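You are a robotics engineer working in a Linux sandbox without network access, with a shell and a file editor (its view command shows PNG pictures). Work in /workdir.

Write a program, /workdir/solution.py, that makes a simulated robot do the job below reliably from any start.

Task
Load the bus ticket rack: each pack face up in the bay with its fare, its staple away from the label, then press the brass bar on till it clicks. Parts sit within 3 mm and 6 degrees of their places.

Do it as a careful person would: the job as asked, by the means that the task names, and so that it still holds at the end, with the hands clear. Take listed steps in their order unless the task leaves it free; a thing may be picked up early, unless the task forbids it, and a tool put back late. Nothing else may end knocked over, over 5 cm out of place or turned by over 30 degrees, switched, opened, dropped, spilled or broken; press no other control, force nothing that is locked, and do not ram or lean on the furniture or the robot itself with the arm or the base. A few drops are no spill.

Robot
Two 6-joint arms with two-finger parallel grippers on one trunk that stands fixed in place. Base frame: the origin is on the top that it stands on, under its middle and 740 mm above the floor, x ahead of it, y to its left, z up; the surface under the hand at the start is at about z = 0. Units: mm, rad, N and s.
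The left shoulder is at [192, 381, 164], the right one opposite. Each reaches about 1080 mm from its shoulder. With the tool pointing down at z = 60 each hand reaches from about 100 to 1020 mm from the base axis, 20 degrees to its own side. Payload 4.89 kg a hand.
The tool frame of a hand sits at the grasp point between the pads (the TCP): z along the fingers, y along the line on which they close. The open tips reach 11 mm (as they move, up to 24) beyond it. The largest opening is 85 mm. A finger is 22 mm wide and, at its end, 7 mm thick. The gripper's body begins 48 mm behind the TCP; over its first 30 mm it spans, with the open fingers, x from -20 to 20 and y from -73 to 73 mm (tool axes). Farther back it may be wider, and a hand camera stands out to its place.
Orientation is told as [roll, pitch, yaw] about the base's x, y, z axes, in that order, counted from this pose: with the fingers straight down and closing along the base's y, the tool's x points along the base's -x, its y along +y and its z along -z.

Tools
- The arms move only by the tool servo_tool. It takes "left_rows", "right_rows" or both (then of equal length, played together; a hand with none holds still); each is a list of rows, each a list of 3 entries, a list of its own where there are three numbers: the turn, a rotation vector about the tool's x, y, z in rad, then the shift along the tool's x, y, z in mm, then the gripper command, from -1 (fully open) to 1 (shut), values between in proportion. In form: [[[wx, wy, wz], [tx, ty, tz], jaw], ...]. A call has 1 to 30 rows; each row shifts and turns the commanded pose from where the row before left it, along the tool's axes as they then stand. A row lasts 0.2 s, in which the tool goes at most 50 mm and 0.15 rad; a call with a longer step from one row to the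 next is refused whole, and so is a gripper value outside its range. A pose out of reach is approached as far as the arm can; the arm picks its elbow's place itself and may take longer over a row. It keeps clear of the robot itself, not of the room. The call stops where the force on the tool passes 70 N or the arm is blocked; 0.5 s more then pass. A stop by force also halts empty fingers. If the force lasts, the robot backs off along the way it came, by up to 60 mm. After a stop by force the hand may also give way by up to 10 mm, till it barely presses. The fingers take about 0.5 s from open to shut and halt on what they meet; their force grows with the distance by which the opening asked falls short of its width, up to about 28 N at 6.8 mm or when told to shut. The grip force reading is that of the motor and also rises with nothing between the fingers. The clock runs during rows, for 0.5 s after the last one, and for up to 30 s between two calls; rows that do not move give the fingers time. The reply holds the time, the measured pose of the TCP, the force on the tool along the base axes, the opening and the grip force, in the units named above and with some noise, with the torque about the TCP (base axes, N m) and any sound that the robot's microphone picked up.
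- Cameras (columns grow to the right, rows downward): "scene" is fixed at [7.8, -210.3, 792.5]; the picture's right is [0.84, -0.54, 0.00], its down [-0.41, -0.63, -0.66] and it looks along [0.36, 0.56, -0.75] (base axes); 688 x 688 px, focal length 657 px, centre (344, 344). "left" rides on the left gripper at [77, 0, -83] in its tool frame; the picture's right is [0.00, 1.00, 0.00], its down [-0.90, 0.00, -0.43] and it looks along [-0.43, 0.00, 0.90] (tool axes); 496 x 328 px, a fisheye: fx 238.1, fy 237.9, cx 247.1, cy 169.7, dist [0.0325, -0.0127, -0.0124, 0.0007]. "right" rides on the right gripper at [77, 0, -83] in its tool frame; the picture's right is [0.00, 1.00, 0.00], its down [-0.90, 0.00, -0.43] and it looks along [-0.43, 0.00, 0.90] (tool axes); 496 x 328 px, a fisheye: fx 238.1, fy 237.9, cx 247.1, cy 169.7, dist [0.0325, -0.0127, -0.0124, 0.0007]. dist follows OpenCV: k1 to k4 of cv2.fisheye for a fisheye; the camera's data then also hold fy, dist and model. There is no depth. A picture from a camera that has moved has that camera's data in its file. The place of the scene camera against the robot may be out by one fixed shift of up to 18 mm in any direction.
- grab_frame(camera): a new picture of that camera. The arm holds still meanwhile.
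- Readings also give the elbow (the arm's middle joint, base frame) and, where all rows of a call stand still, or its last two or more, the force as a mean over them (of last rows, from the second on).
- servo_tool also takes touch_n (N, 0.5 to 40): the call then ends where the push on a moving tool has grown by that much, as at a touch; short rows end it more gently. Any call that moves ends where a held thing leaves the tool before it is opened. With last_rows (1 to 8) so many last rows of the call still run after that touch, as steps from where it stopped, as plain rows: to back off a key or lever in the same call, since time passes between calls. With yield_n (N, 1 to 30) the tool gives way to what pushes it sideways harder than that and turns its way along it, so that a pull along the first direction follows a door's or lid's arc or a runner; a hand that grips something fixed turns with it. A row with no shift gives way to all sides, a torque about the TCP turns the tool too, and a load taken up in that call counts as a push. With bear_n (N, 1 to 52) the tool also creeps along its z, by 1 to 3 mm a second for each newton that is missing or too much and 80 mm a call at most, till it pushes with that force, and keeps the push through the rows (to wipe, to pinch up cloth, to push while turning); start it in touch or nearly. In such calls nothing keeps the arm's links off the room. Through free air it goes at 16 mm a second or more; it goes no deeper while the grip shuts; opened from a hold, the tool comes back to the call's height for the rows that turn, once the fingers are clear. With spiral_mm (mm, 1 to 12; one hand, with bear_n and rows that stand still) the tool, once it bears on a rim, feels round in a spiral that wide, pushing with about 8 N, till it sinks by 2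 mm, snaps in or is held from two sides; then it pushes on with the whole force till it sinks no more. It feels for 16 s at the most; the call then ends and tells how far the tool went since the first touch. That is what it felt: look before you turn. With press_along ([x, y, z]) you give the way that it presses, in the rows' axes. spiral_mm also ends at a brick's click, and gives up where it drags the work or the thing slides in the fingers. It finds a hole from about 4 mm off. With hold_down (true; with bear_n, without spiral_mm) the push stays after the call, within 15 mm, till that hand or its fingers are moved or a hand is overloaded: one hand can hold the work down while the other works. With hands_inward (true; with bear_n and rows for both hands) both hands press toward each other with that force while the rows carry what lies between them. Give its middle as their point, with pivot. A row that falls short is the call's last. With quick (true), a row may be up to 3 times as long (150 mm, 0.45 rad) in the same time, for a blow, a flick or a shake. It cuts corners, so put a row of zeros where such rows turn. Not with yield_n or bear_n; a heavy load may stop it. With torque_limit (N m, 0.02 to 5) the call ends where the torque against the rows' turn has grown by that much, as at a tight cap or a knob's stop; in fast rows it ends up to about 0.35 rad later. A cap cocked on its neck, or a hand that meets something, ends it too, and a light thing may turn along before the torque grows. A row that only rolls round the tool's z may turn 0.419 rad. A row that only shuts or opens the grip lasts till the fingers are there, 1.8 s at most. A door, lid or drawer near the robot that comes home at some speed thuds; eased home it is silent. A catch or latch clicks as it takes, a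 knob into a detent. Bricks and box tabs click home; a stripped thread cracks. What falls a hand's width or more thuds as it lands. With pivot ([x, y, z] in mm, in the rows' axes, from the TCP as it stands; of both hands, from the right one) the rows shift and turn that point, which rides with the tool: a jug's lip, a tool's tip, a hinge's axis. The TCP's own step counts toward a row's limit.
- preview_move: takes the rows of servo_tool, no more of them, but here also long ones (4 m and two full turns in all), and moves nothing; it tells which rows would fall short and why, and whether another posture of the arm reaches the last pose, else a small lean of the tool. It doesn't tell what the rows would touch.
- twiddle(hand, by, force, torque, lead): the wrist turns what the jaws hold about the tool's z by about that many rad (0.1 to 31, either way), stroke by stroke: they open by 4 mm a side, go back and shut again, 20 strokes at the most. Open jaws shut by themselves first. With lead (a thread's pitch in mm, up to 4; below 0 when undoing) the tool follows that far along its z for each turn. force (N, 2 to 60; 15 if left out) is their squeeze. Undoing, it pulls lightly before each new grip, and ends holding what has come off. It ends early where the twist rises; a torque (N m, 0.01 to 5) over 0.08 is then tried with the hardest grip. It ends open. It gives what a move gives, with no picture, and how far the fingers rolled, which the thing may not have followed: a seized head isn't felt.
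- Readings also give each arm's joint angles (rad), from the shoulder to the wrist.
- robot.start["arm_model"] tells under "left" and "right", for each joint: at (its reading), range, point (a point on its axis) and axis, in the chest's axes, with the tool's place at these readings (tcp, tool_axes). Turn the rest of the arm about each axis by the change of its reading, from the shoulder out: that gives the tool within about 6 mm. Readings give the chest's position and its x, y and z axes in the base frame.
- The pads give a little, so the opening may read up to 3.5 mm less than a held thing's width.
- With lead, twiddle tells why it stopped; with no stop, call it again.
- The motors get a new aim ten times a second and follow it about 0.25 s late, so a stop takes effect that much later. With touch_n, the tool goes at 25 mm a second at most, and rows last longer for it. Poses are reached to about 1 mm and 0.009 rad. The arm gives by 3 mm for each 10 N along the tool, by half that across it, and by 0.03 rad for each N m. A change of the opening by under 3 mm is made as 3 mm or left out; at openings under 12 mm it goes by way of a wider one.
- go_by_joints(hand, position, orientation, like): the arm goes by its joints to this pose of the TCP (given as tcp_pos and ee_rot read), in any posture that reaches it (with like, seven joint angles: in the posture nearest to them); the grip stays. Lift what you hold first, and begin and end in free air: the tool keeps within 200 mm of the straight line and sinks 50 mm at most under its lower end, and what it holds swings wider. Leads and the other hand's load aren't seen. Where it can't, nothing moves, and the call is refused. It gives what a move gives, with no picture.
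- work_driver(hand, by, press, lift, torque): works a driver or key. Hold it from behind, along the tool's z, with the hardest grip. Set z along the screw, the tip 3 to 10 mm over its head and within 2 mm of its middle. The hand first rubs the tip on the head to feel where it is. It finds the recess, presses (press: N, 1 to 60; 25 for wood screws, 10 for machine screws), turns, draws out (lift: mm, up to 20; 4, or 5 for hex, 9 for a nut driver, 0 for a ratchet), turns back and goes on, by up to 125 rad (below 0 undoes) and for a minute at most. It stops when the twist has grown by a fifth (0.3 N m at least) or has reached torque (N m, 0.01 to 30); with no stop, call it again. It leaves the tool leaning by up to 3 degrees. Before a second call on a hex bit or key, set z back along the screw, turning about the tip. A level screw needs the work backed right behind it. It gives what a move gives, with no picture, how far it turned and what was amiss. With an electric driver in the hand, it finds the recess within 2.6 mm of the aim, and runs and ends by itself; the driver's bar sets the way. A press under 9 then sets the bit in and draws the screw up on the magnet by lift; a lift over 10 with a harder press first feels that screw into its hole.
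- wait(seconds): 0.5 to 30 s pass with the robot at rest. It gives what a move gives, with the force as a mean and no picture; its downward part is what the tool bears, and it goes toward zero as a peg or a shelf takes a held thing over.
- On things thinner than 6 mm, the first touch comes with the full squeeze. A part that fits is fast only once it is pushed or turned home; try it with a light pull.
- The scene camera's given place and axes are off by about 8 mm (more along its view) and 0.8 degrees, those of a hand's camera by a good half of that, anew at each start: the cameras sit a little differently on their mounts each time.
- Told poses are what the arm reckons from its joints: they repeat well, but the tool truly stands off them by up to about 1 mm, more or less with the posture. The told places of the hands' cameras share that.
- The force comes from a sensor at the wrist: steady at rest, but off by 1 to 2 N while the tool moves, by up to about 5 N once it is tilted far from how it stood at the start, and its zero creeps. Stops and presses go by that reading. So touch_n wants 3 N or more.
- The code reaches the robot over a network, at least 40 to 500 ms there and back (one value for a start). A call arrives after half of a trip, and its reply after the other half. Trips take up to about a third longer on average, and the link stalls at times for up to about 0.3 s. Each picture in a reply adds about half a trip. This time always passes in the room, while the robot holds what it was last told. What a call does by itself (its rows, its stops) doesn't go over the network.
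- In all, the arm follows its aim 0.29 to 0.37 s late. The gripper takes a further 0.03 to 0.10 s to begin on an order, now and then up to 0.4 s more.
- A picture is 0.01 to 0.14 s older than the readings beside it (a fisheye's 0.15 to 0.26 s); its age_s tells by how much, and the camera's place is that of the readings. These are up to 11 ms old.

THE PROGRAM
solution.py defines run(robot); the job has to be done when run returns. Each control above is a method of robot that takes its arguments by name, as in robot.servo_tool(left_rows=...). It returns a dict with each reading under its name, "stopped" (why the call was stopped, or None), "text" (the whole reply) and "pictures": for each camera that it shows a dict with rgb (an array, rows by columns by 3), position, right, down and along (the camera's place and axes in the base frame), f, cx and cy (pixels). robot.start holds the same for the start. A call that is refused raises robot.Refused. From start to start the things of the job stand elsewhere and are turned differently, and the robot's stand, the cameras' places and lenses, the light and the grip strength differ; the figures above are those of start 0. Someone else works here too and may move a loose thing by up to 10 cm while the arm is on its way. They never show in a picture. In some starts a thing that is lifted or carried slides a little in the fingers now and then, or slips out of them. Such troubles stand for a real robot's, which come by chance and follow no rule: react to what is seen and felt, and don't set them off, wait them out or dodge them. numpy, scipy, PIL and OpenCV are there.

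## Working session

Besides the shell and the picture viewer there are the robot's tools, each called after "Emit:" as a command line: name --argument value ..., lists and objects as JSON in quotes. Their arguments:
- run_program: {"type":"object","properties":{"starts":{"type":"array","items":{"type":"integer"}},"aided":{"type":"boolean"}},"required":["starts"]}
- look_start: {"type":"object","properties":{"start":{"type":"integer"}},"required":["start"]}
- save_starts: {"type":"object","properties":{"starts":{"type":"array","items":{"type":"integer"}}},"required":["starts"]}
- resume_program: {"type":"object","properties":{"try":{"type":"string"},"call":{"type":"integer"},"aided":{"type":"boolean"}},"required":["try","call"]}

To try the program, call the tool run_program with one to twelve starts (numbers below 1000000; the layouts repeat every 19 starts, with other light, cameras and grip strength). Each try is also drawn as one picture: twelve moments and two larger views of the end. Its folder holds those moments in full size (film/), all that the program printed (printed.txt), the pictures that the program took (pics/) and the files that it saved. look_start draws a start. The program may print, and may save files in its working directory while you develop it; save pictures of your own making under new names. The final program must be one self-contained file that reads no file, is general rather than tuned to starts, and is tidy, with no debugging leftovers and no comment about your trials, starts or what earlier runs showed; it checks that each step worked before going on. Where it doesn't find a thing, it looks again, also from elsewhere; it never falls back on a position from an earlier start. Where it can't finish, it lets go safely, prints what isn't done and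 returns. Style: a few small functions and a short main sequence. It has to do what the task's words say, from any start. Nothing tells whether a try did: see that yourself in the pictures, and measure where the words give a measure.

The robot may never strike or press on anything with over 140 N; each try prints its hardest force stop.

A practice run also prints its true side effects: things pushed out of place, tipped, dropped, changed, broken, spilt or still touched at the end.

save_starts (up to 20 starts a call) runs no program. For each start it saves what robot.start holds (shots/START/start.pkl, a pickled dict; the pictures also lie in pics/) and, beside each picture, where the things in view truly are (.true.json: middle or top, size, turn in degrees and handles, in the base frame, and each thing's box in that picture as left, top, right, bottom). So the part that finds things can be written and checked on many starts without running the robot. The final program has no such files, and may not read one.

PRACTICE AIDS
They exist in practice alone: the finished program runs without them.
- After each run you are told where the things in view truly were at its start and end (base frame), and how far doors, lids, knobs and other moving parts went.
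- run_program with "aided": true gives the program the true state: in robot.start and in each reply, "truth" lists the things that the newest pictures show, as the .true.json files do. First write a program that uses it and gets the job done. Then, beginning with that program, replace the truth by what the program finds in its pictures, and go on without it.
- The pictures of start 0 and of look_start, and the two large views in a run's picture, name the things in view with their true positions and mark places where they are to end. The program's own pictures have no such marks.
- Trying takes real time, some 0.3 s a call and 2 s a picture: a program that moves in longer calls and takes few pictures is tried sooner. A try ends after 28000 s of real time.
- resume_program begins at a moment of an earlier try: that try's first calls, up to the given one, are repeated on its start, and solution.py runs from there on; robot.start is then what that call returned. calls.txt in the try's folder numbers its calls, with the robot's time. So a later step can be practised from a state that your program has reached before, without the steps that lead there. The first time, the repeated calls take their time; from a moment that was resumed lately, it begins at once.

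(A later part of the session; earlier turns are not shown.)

View /workdir/v/m0.png

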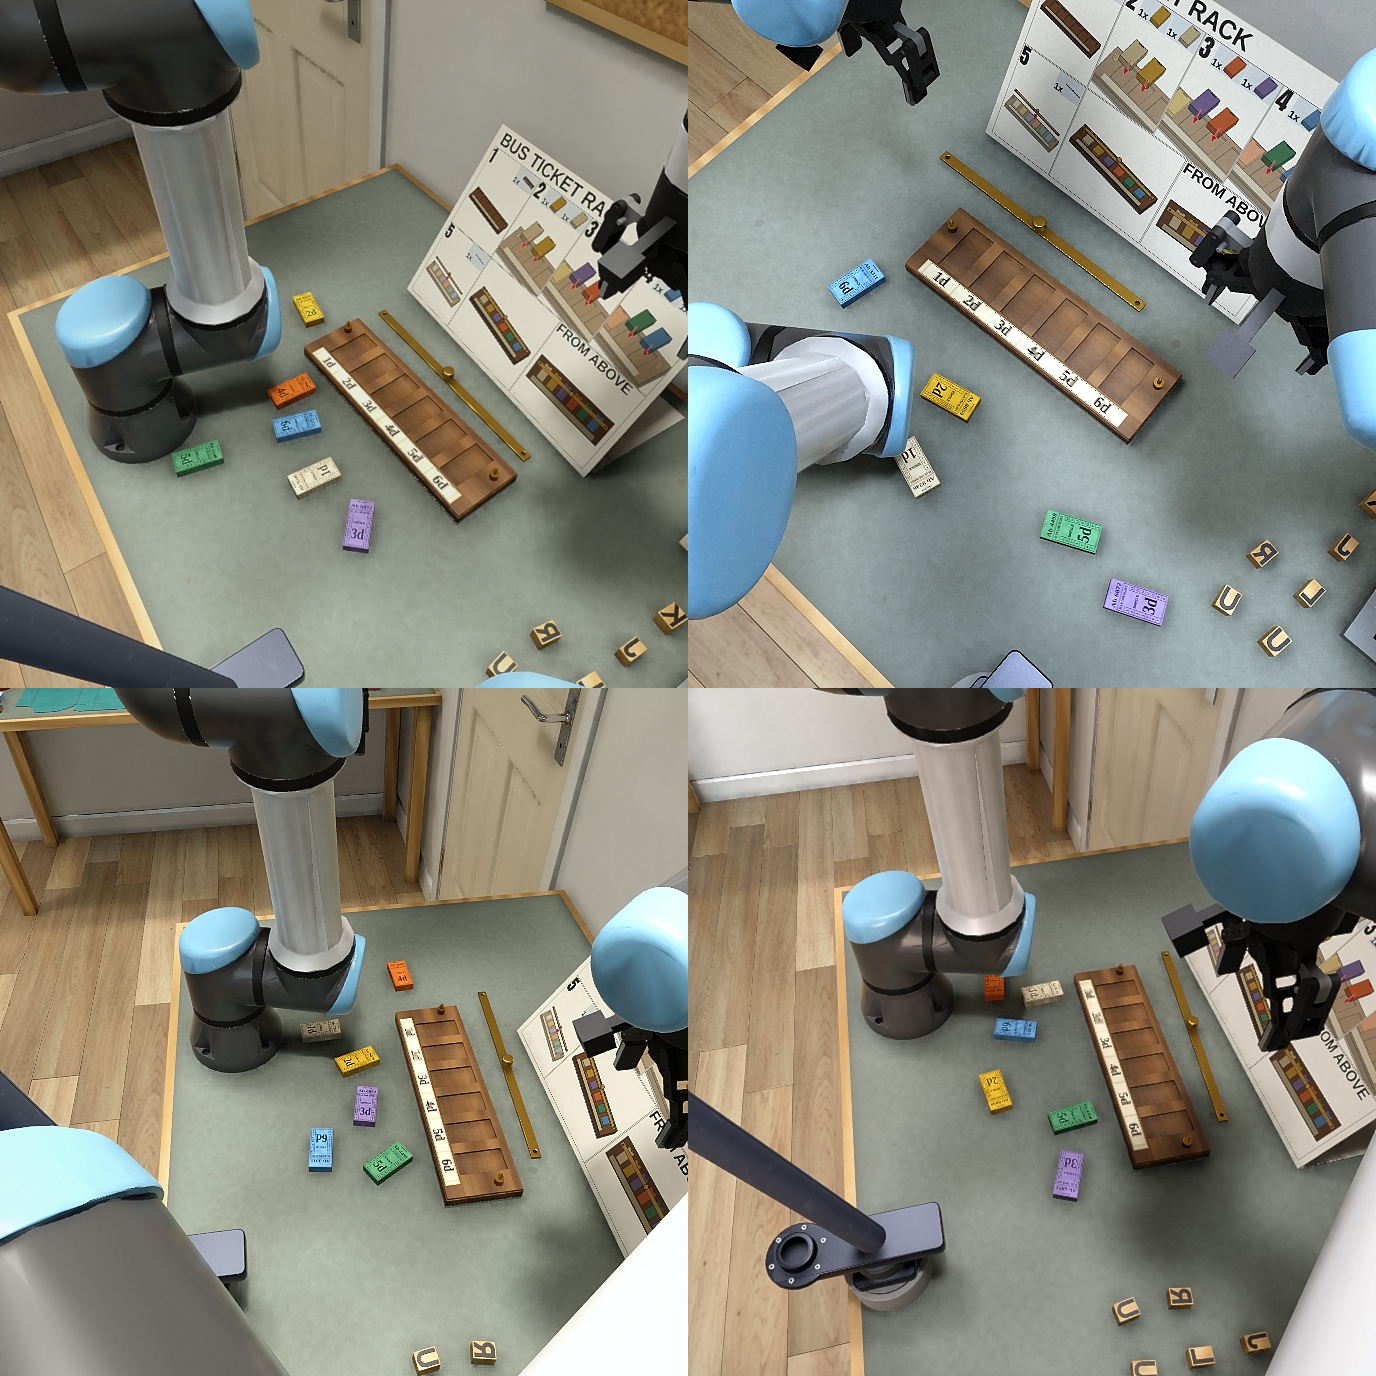

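View /workdir/v/m4.png

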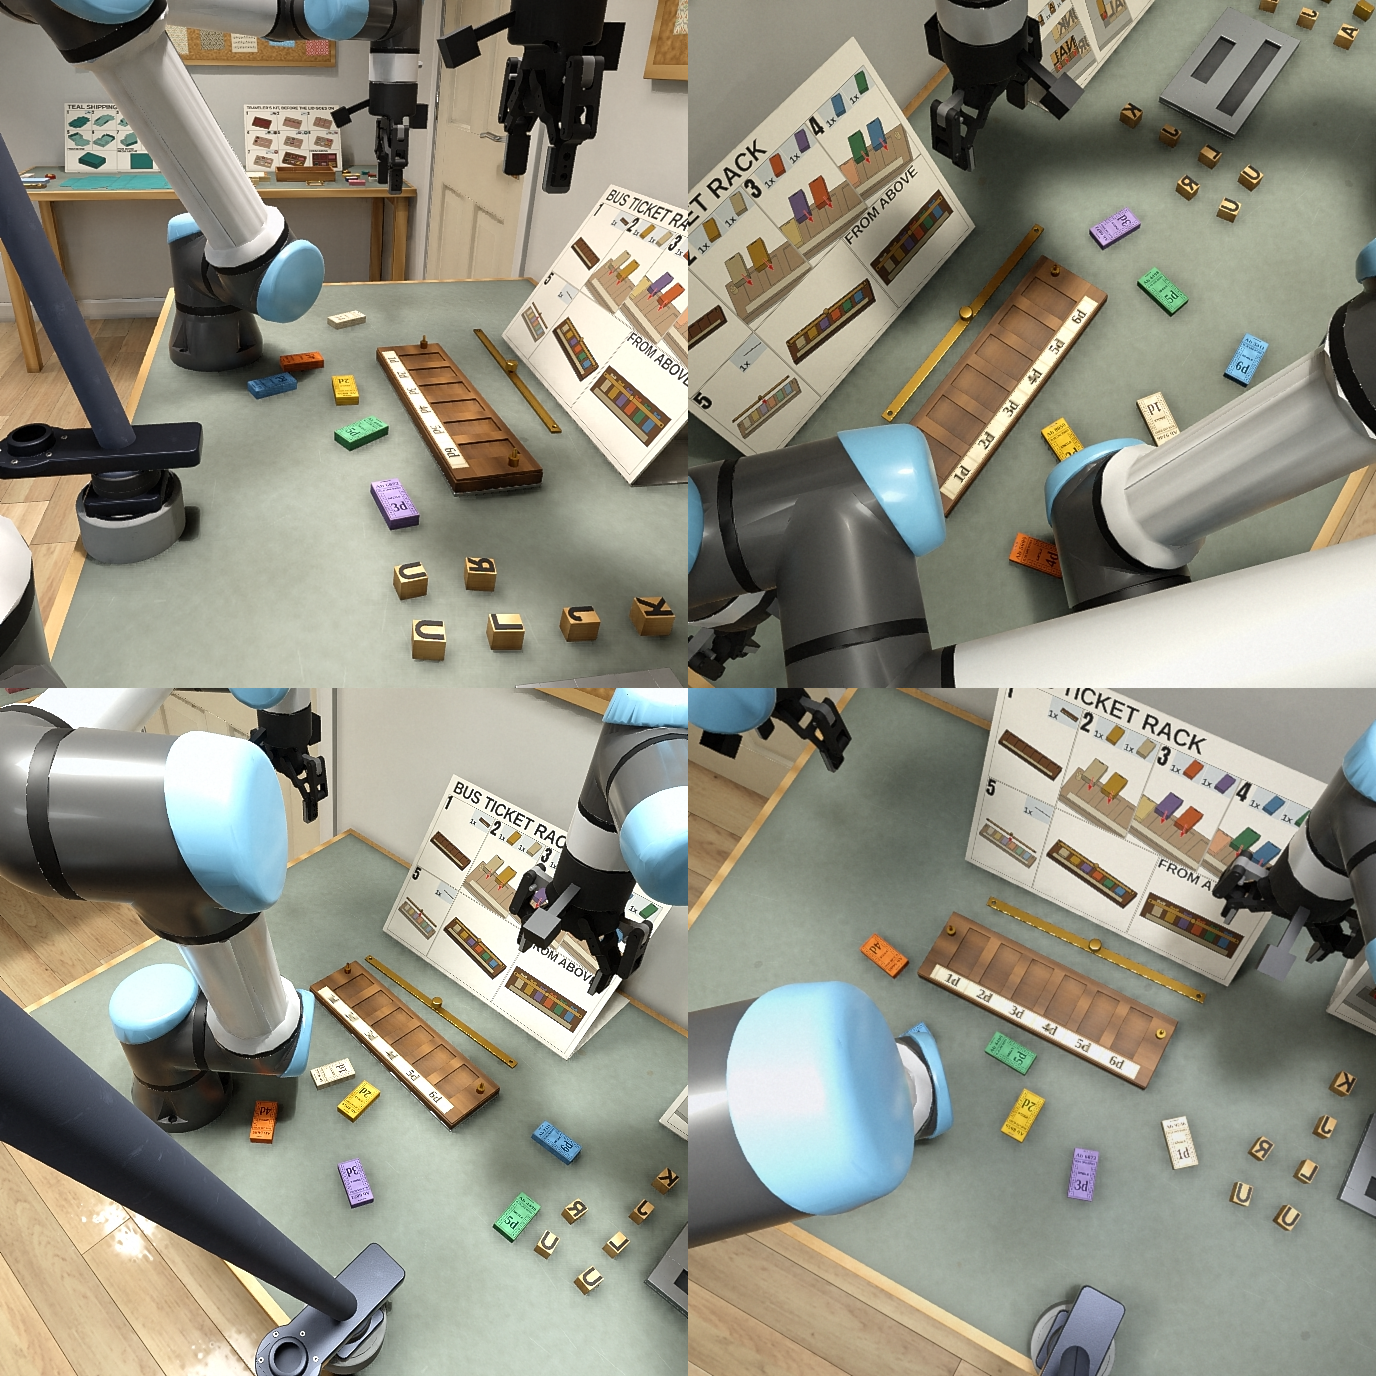

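View /workdir/v/m8.png

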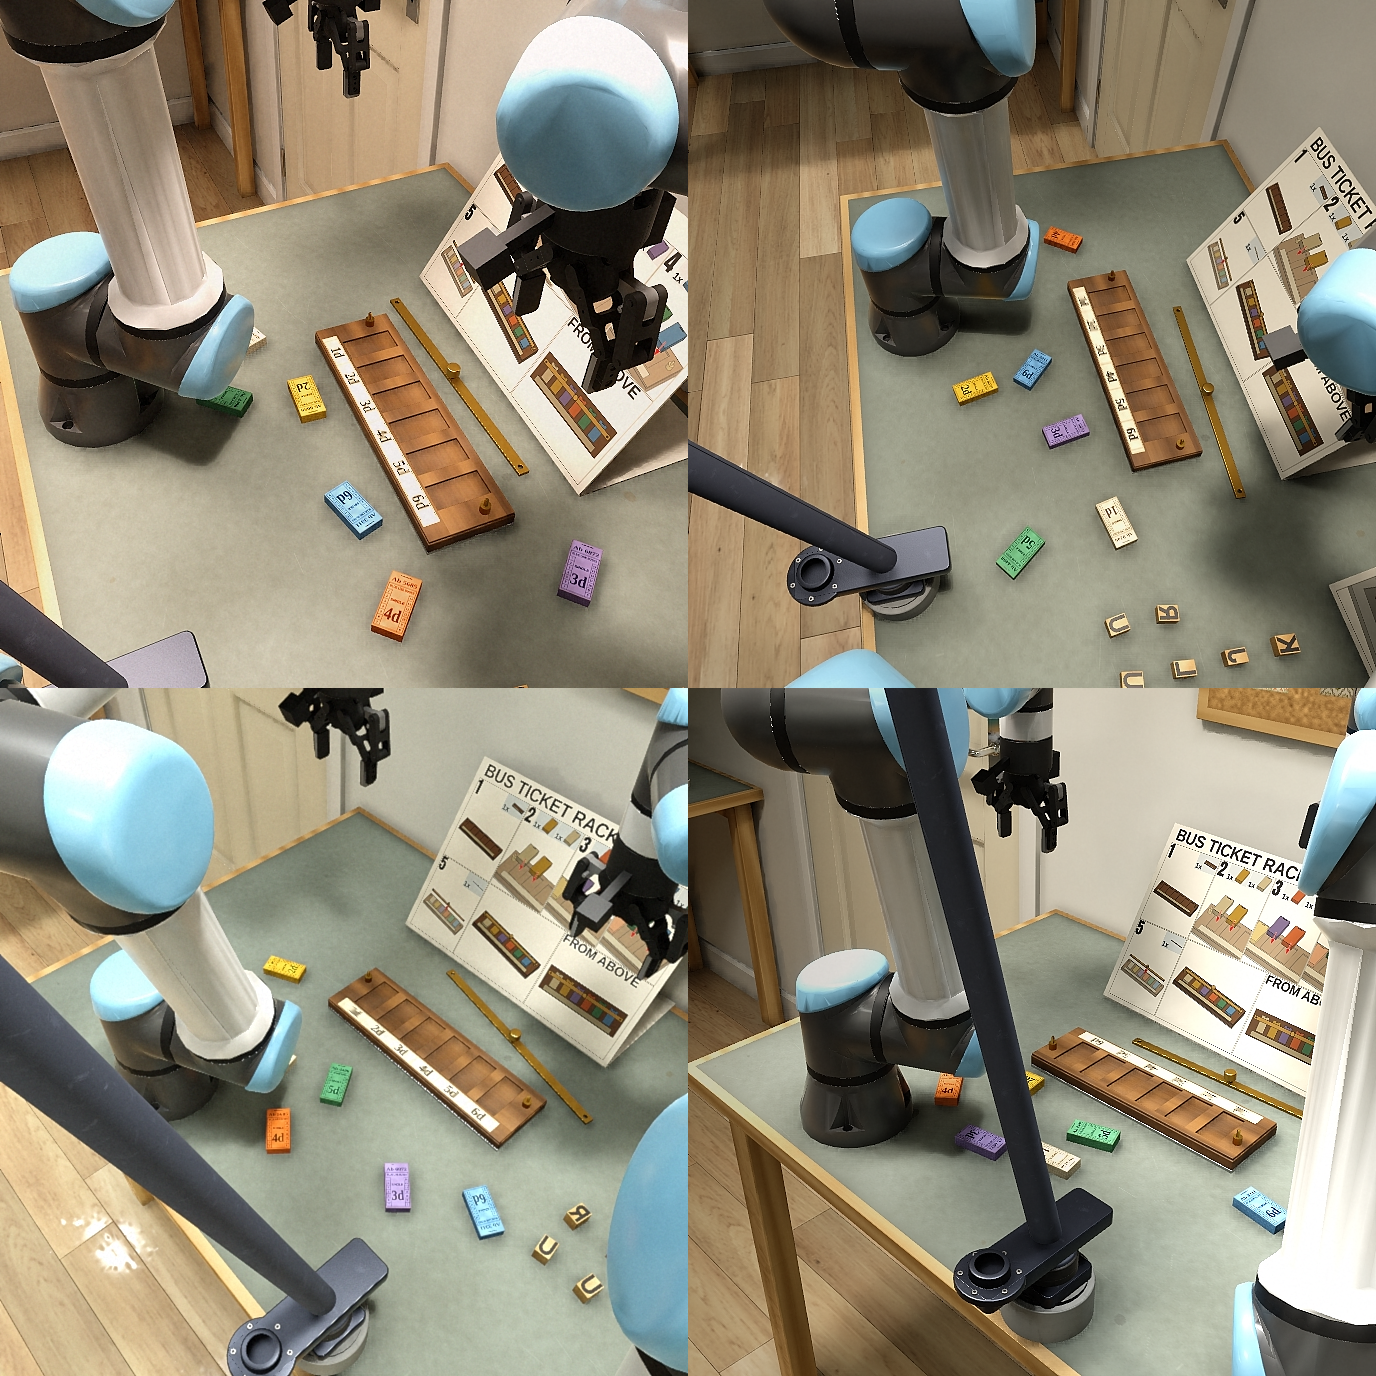

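View /workdir/v/m12.png

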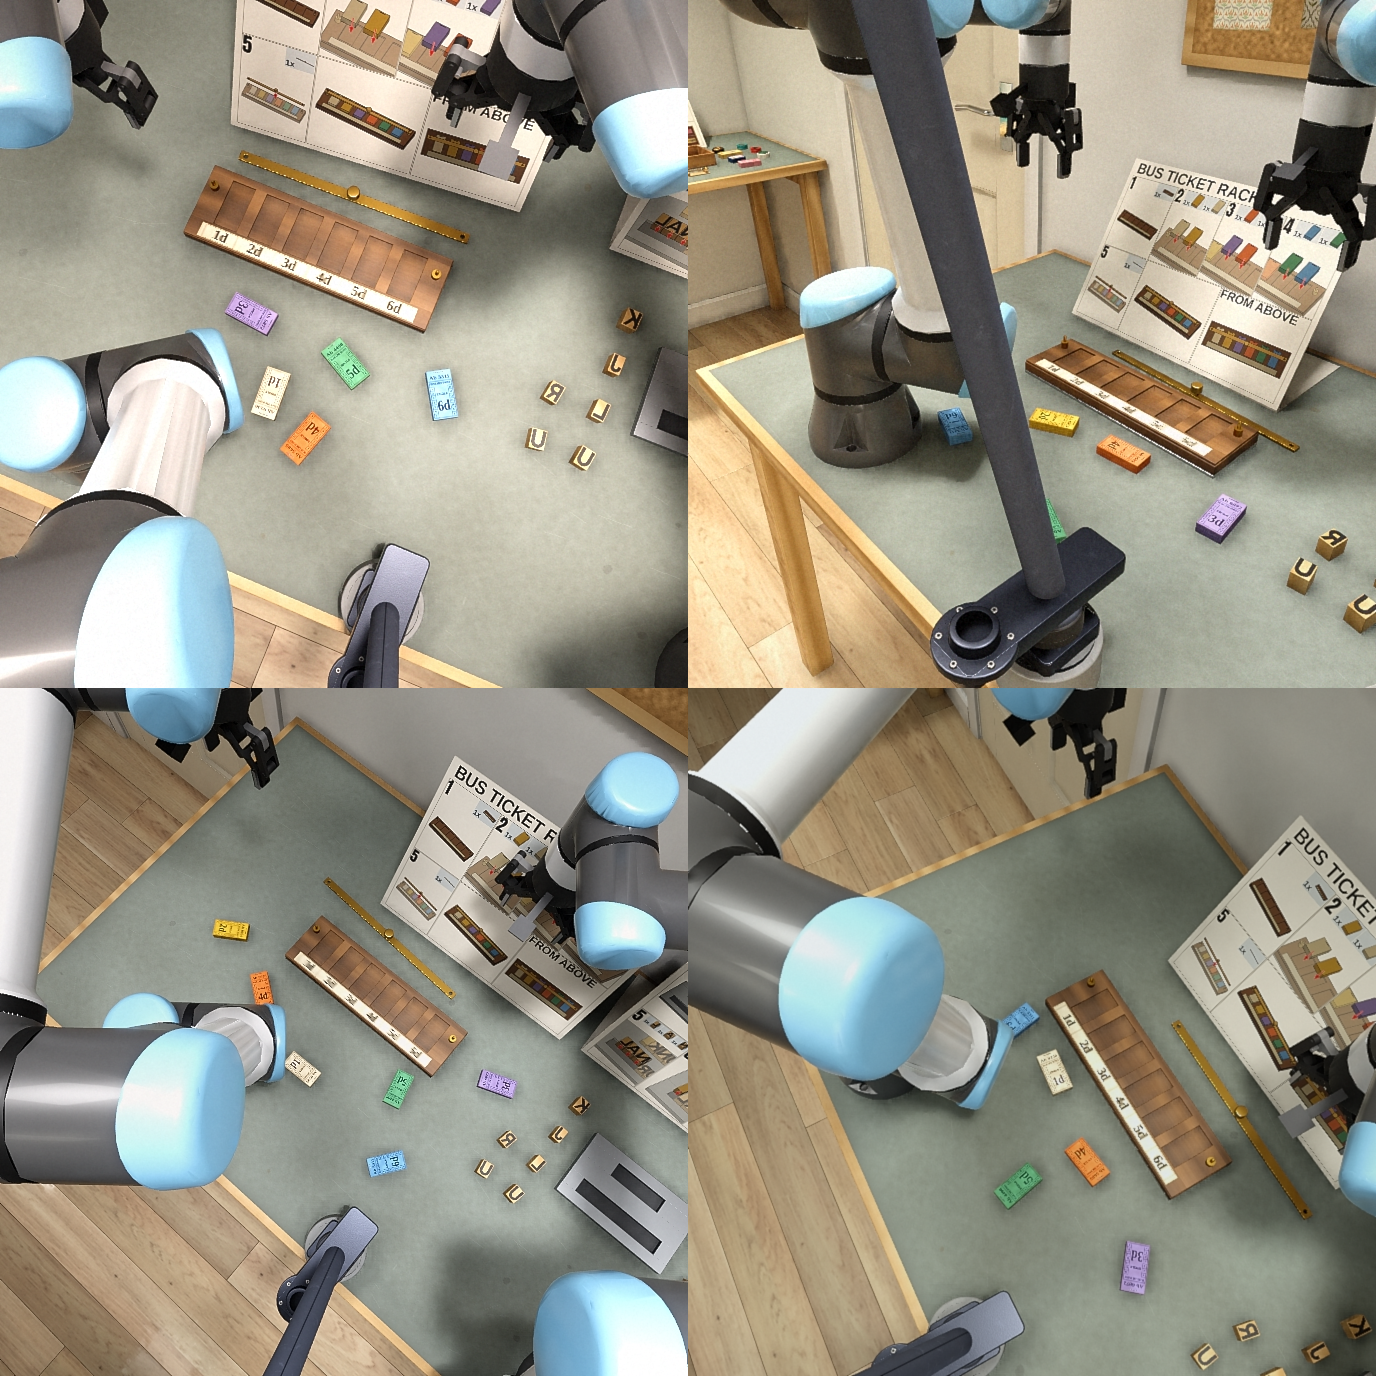

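View /workdir/v/m16.png

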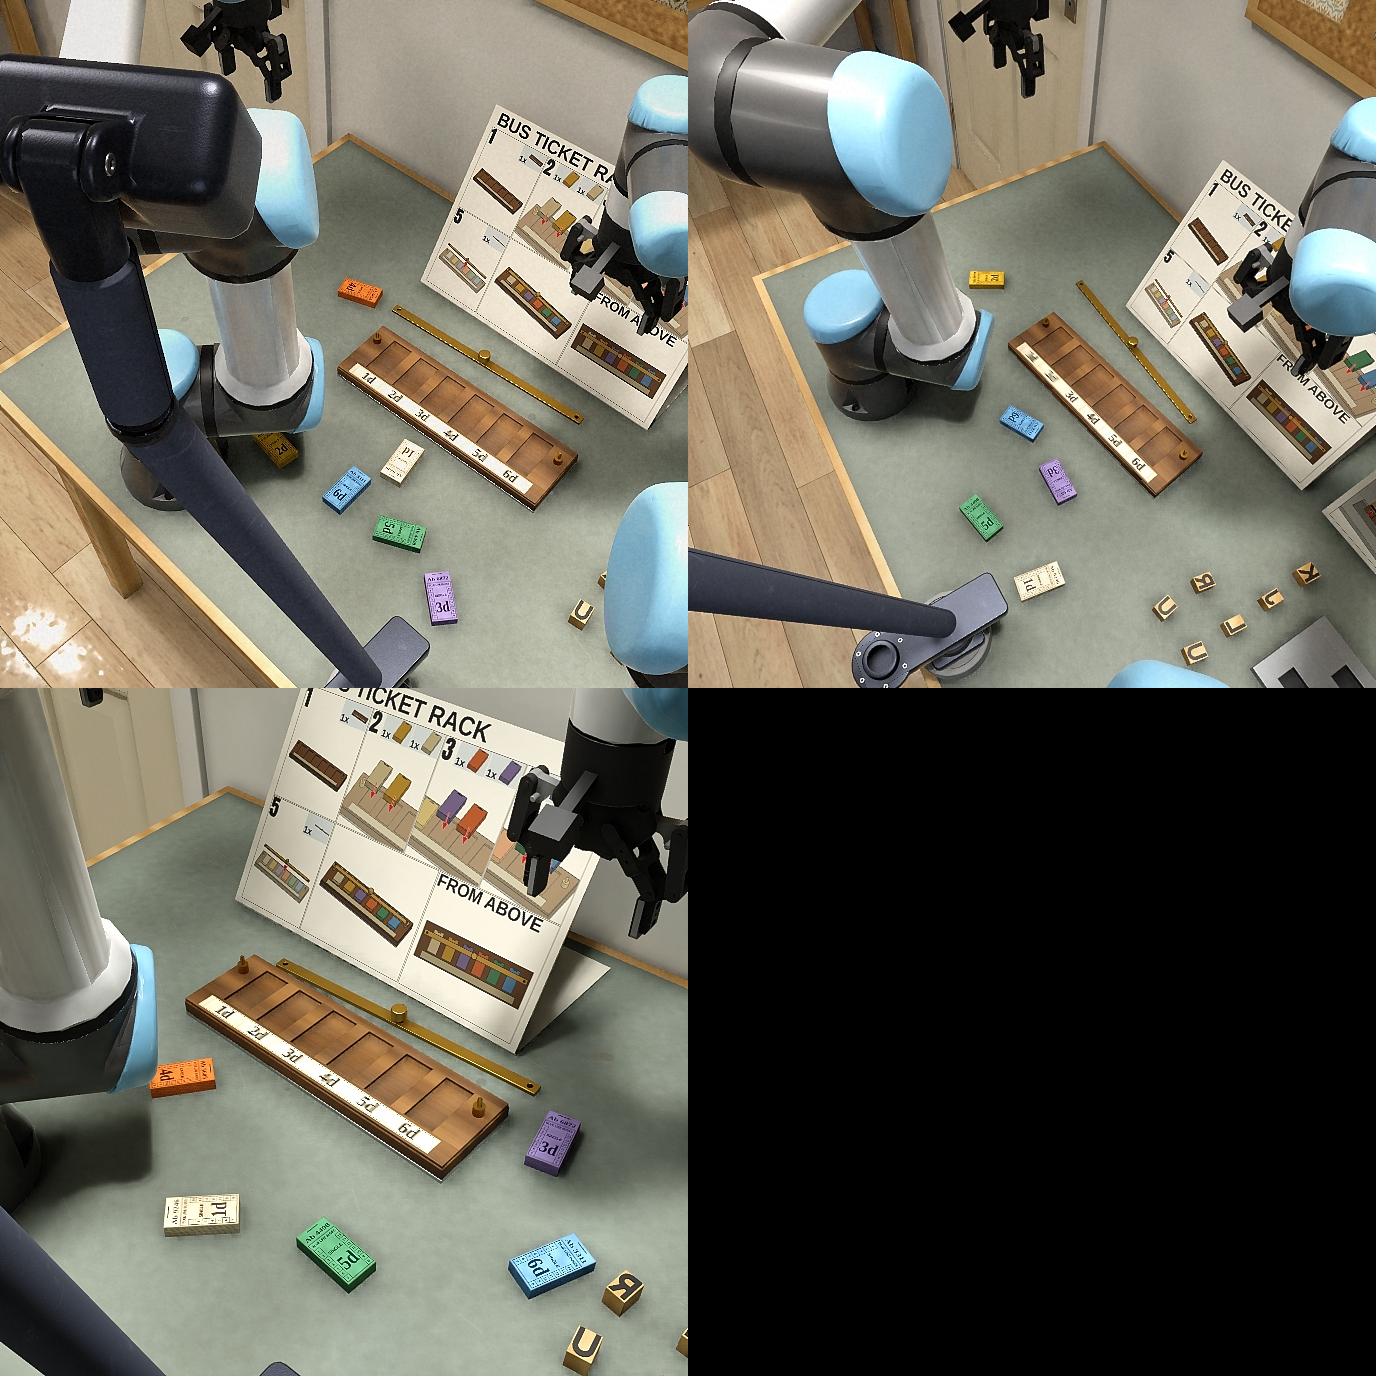

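Emit:
look_start --start 18

```text
time: 0.0
left_tcp_pos: [415.2, 625.2, 292.6]
left_ee_rot: [0.003, 0.0, 0.003]
left_wrist_force: [0.0, 0.0, 0.0]
left_moment: [0.0, 0.0, 0.0]
left_gripper_width: 85.1
left_grasp_force: 0.0
left_joint angles: [-0.855, -0.244, 0.0, 1.922, 1.682, 1.573, -0.852]
left_elbow: [-2.0, 338.0, 576.0]
right_tcp_pos: [472.4, 43.7, 242.8]
right_ee_rot: [-0.002, 0.0, 0.002]
right_wrist_force: [0.0, 0.0, 0.0]
right_moment: [0.0, 0.0, 0.0]
right_gripper_width: 85.1
right_grasp_force: 0.0
right_joint angles: [0.627, 0.295, 0.0, 1.496, 1.789, 1.573, 0.625]
right_elbow: [155.9, -341.9, 570.9]
chest position: [-0.1, 0.0, 164.0]
chest axes: [[1.0, 0.0, 0.0], [0.0, 1.0, 0.0], [0.0, 0.0, 1.0]]
pictures: runs/002_start18/pics/000_scene.png, runs/002_start18/pics/000_right.png, runs/002_start18/pics/000_left.png
```

```bash
cd /workdir; python3 -c "
from PIL import Image
im=Image.open('shots/18/pics/000_scene.png')
im.crop((150,180,620,620)).resize((1410,1320),Image.LANCZOS).save('v/a.png')
"
```

```text
(no output)
```

View /workdir/v/a.png

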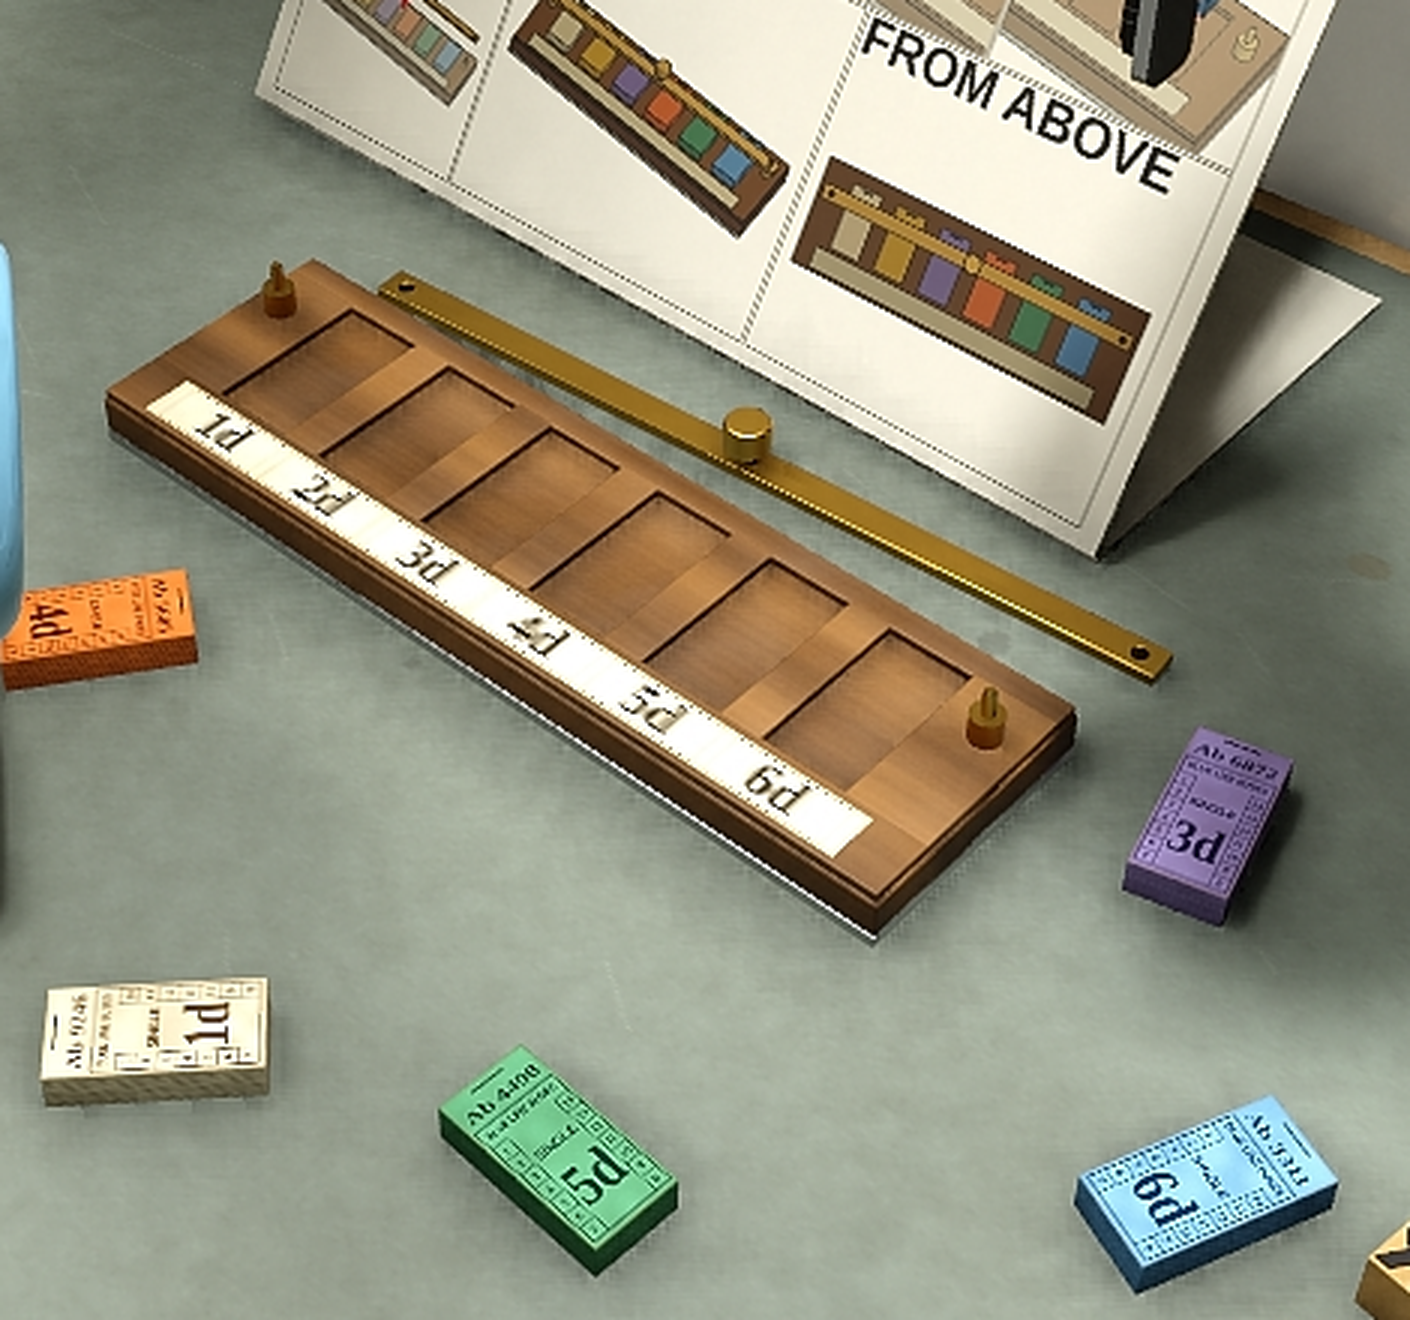

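View /workdir/runs/002_start18/pics/000_scene.png

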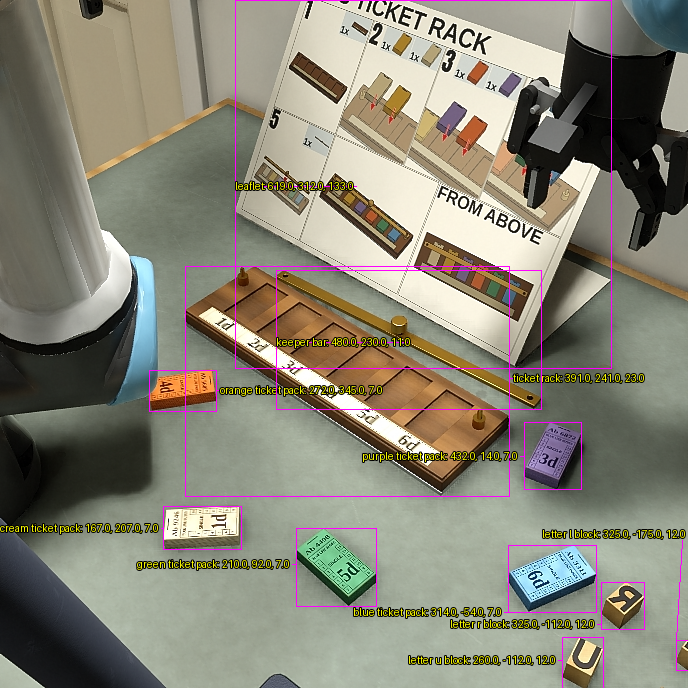

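```bash
cd /workdir; ls -R runs; python3 -c "
from PIL import Image
import numpy as np
a=[np.array(Image.open(f'shots/{s}/pics/000_right.png').convert('RGB')) for s in [1,4,5,8,11,12,13,16,18]]
Image.fromarray(np.vstack([np.hstack(a[i:i+3]) for i in (0,3,6)])).save('v/a.png')
"
```

```text
runs:
002_start18

runs/002_start18:
pics

runs/002_start18/pics:
000_left.json
000_left.png
000_right.json
000_right.png
000_scene.json
000_scene.png
```

View /workdir/v/a.png

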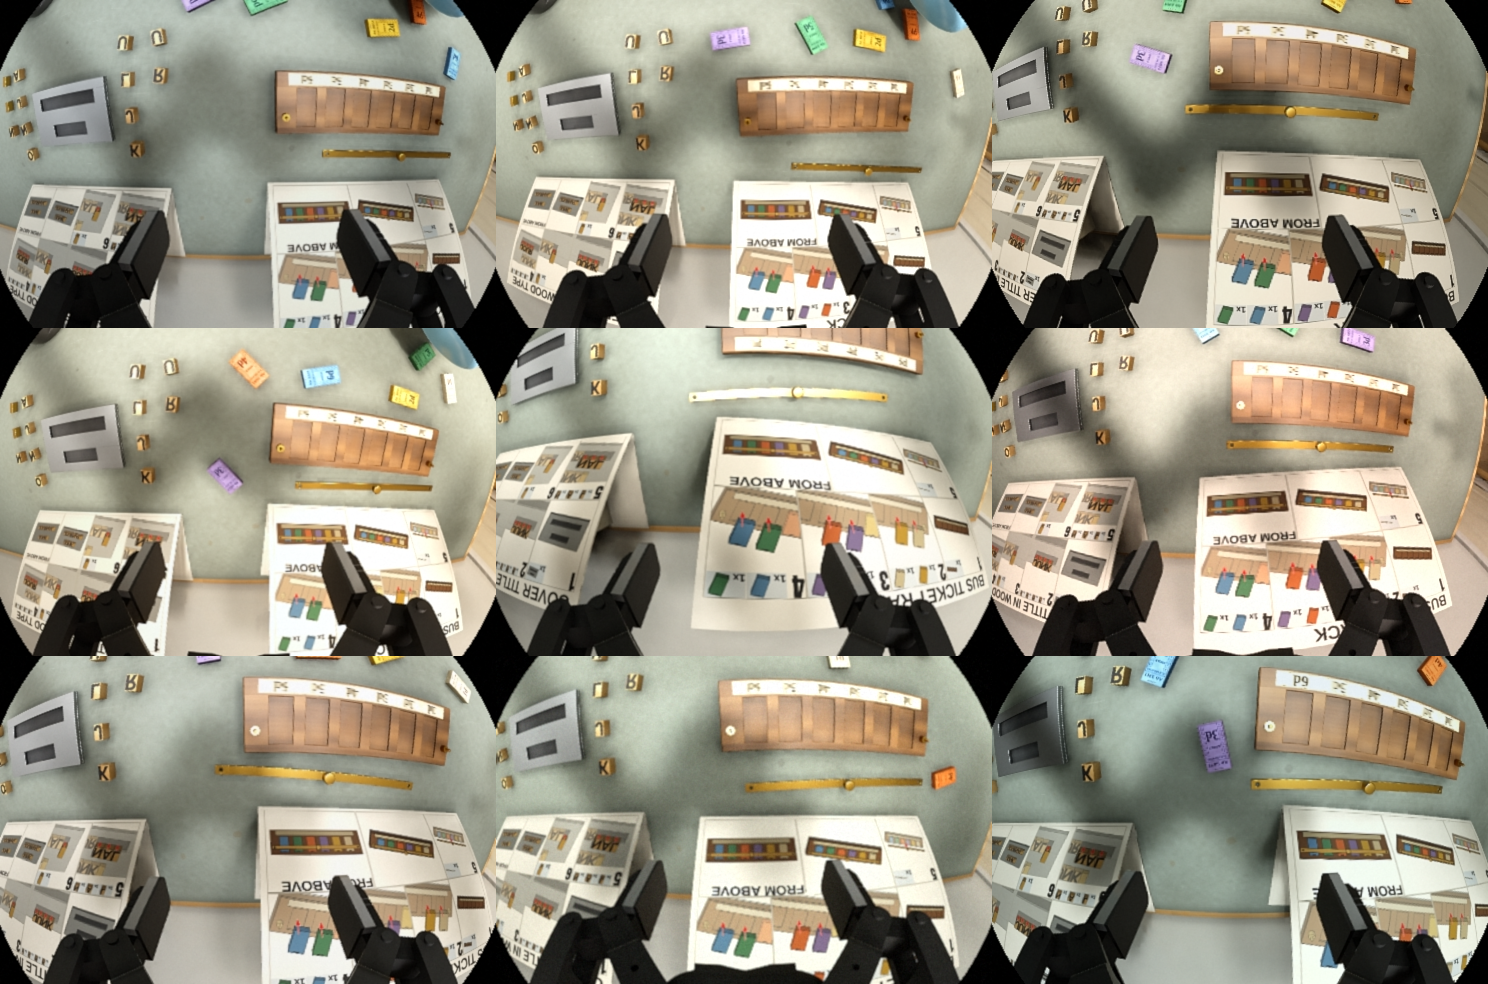

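```bash
cd /workdir
cat > solution.py <<'E'
import numpy as np, pickle, time
from scipy.spatial.transform import Rotation as Rot
R0=np.diag([-1.,1,-1])
class A:
    def __init__(s,robot,side):
        s.r=robot; s.side=side; s.last=robot.start; s.jaw=-1
    def pose(s):
        return np.array(s.last[s.side+'_tcp_pos']), Rot.from_euler('xyz',s.last[s.side+'_ee_rot']).as_matrix()@R0
    def rows(s,p,R,step=40):
        p0,Ra=s.pose()
        w=Rot.from_matrix(Ra.T@R).as_rotvec()
        n=int(max(1,np.ceil(np.linalg.norm(p-p0)/step),np.ceil(np.linalg.norm(w)/0.14)))
        rows=[]
        for i in range(n):
            Ri=Ra@Rot.from_rotvec(w*i/n).as_matrix()
            rows.append([list(w/n),list(Ri.T@(p-p0)/n),s.jaw])
        return rows
    def go(s,p,yaw=0,**k):
        R=Rot.from_euler('z',yaw,degrees=True).as_matrix()@R0
        s.last=s.r.servo_tool(**{s.side+'_rows':s.rows(np.array(p,float),R)},**k)
        print('go',p,yaw,'->',s.last[s.side+'_tcp_pos'],s.last[s.side+'_ee_rot'],s.last['stopped'],list(s.last.get('pictures',{})),s.last['time'])
        return s.last
def run(robot):
    out=[]
    print(robot.start['truth'])
    a=A(robot,'right')
    def snap(tag):
        r=robot.grab_frame(camera='right')
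        out.append((tag,r)); return r
    r=a.go([380,100,200]); print(r['text']); print(r.keys())
    r=snap('a'); print(r['text']); print(r.keys())
    for p,y in [([400,225,120],0),([400,225,70],0),([400,100,60],0),([400,340,60],0),([370,225,100],90),([370,225,100],170),([370,225,100],45),([470,239,100],0),([470,239,50],0),([400,200,100],0),([240,130,80],0),([240,130,40],0),([250,200,40],0)]:
        a.go(p,y); snap(str((p,y)))
    for j in (-0.5,0,0.25,0.5,1):
        a.jaw=j; a.last=robot.servo_tool(right_rows=[[[0,0,0],[0,0,0],j]]*3); print(j,a.last['right_gripper_width']); snap('jaw%s'%j)
    a.jaw=-1
    a.go([250,200,100])
    for p in ([96,313,12],[133,3,12],[60,0,100],[260,458,12],[299,518,12]):
        try:
            r=robot.preview_move(right_rows=a.rows(np.array(p,float),R0)); print(p,r)
        except Exception as e: print('ex',e)
    pickle.dump(out,open('out.pkl','wb'))
E
```

```text
(no output)
```

Emit:
run_program --starts '[0]' --aided true

```text
start 0: the program ran to its end; ended at 48 s after 44 calls; force stops 0; side effects: none; picture: runs/003_start0/film.png
truly, at the start (base frame, mm): ticket rack middle [373.0, 225.0, 23.0], turned -87.0 degrees; cream ticket pack middle [213.0, 200.0, 7.0], turned 85.0 degrees; yellow ticket pack middle [366.0, 474.0, 7.0], turned -10.0 degrees; purple ticket pack middle [225.0, 112.0, 7.0], turned -42.0 degrees; orange ticket pack middle [260.0, 342.0, 7.0], turned -92.0 degrees; green ticket pack middle [96.0, 313.0, 7.0], turned -102.0 degrees; blue ticket pack middle [234.0, 285.0, 7.0], turned -106.0 degrees; keeper bar middle [468.0, 239.0, 11.0], turned -89.0 degrees; leaflet middle [618.0, 213.0, 133.0], turned -93.0 degrees; letter k block middle [455.0, -175.0, 12.0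], turned -95.0 degrees; letter r block middle [325.0, -112.0, 12.0], turned -101.0 degrees; letter j block middle [390.0, -175.0, 12.0], turned -93.0 degrees; letter l block middle [325.0, -175.0, 12.0], turned -96.0 degrees; letter u block middle [260.0, -112.0, 12.0], turned -83.0 degrees; letter u block middle [260.0, -175.0, 12.0], turned -101.0 degrees; leaflet middle [639.0, -330.0, 133.0], turned -90.0 degrees
truly, at the end (base frame, mm): ticket rack middle [373.0, 225.0, 23.0], turned -87.0 degrees; cream ticket pack middle [213.0, 200.0, 7.0], turned 85.0 degrees; yellow ticket pack middle [366.0, 474.0, 7.0], turned -10.0 degrees; purple ticket pack middle [225.0, 112.0, 7.0], turned -42.0 degrees; orange ticket pack middle [260.0, 342.0, 7.0], turned -92.0 degrees; green ticket pack middle [96.0, 313.0, 7.0], turned -102.0 degrees; blue ticket pack middle [234.0, 285.0, 7.0], turned -106.0 degrees; keeper bar middle [468.0, 239.0, 11.0], turned -89.0 degrees; letter u block middle [260.0, -112.0, 12.0], turned -83.0 degrees; letter r block middle [325.0, -112.0, 12.0], turned -101.0 degrees; leaflet middle [618.0, 213.0, 133.0], turned -93.0 degrees; letter u block middle [260.0, -175.0, 12.0], turned -101.0 degrees; letter l block middle [325.0, -175.0, 12.0], turned -96.0 degrees; letter j block middle [390.0, -175.0, 12.0], turned -93.0 degrees; letter k block middle [455.0, -175.0, 12.0], turned -95.0 degrees
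e': [21.0, 25.0, 23.0], 'yaw': -95.0, 'tilt': 0, 'foot_top_z': [0.0, 23.0]}], 'pictures': {}}
[299, 518, 12] {'stopped': None, 'text': 'right hand would fall short: row 2, 3, 4, 5, 6, 7, 8, 9 (row 2: the arm would meet the other arm; short by 31.0 mm and 0.0 rad; no clear posture reaches the last pose from here)', 'right hand would fall short': 'row 2, 3, 4, 5, 6, 7, 8, 9 (row 2: the arm would meet the other arm; short by 31.0 mm and 0.0 rad; no clear posture reaches the last pose from here)', 'truth': [{'name': 'ticket rack', 'centre': [373.0, 225.0, 23.0], 'size': [350.0, 105.0, 46.0], 'yaw': -87.0, 'tilt': 0, 'foot_top_z': [0.0, 46.0]}, {'name': 'cream ticket pack', 'centre': [213.0, 200.0, 7.0], 'size': [32.0, 64.0, 14.0], 'yaw': 85.0, 'tilt': 0, 'foot_top_z': [0.0, 14.0]}, {'name': 'yellow ticket pack', 'centre': [366.0, 474.0, 7.0], 'size': [32.0, 64.0, 14.0], 'yaw': -10.0, 'tilt': 0, 'foot_top_z': [0.0, 14.0]}, {'name': 'purple ticket pack', 'centre': [225.0, 112.0, 7.0], 'size': [32.0, 64.0, 14.0], 'yaw': -42.0, 'tilt': 0, 'foot_top_z': [0.0, 14.0]}, {'name': 'orange ticket pack', 'centre': [260.0, 342.0, 7.0], 'size': [32.0, 64.0, 14.0], 'yaw': -92.0, 'tilt': 0, 'foot_top_z': [0.0, 14.0]}, {'name': 'green ticket pack', 'centre': [96.0, 313.0, 7.0], 'size': [32.0, 64.0, 14.0], 'yaw': -102.0, 'tilt': 0, 'foot_top_z': [0.0, 14.0]}, {'name': 'blue ticket pack', 'centre': [234.0, 285.0, 7.0], 'size': [32.0, 64.0, 14.0], 'yaw': -106.0, 'tilt': 0, 'foot_top_z': [0.0, 14.0]}, {'name': 'keeper bar', 'centre': [468.0, 239.0, 11.0], 'size': [338.0, 18.0, 22.0], 'yaw': -89.0, 'tilt': 0, 'foot_top_z': [0.0, 22.0]}, {'name': 'letter u block', 'centre': [260.0, -112.0, 12.0], 'size': [20.0, 25.0, 23.0], 'yaw': -83.0, 'tilt': 0, 'foot_top_z': [0.0, 23.0]}, {'name': 'letter r block',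 'centre': [325.0, -112.0, 12.0], 'size': [18.0, 25.0, 23.0], 'yaw': -101.0, 'tilt': 0, 'foot_top_z': [0.0, 23.0]}, {'name': 'leaflet', 'centre': [618.0, 213.0, 133.0], 'size': [420.0, 193.0, 265.0], 'yaw': -93.0, 'tilt': 0, 'foot_top_z': [0.0, 265.0]}, {'name': 'letter l block', 'centre': [325.0, -175.0, 12.0], 'size': [17.0, 25.0, 23.0], 'yaw': -96.0, 'tilt': 0, 'foot_top_z': [0.0, 23.0]}, {'name': 'letter j block', 'centre': [390.0, -175.0, 12.0], 'size': [16.0, 25.0, 23.0], 'yaw': -93.0, 'tilt': 0, 'foot_top_z': [0.0, 23.0]}, {'name': 'letter k block', 'centre': [455.0, -175.0, 12.0], 'size': [21.0, 25.0, 23.0], 'yaw': -95.0, 'tilt': 0, 'foot_top_z': [0.0, 23.0]}], 'pictures': {}}
```

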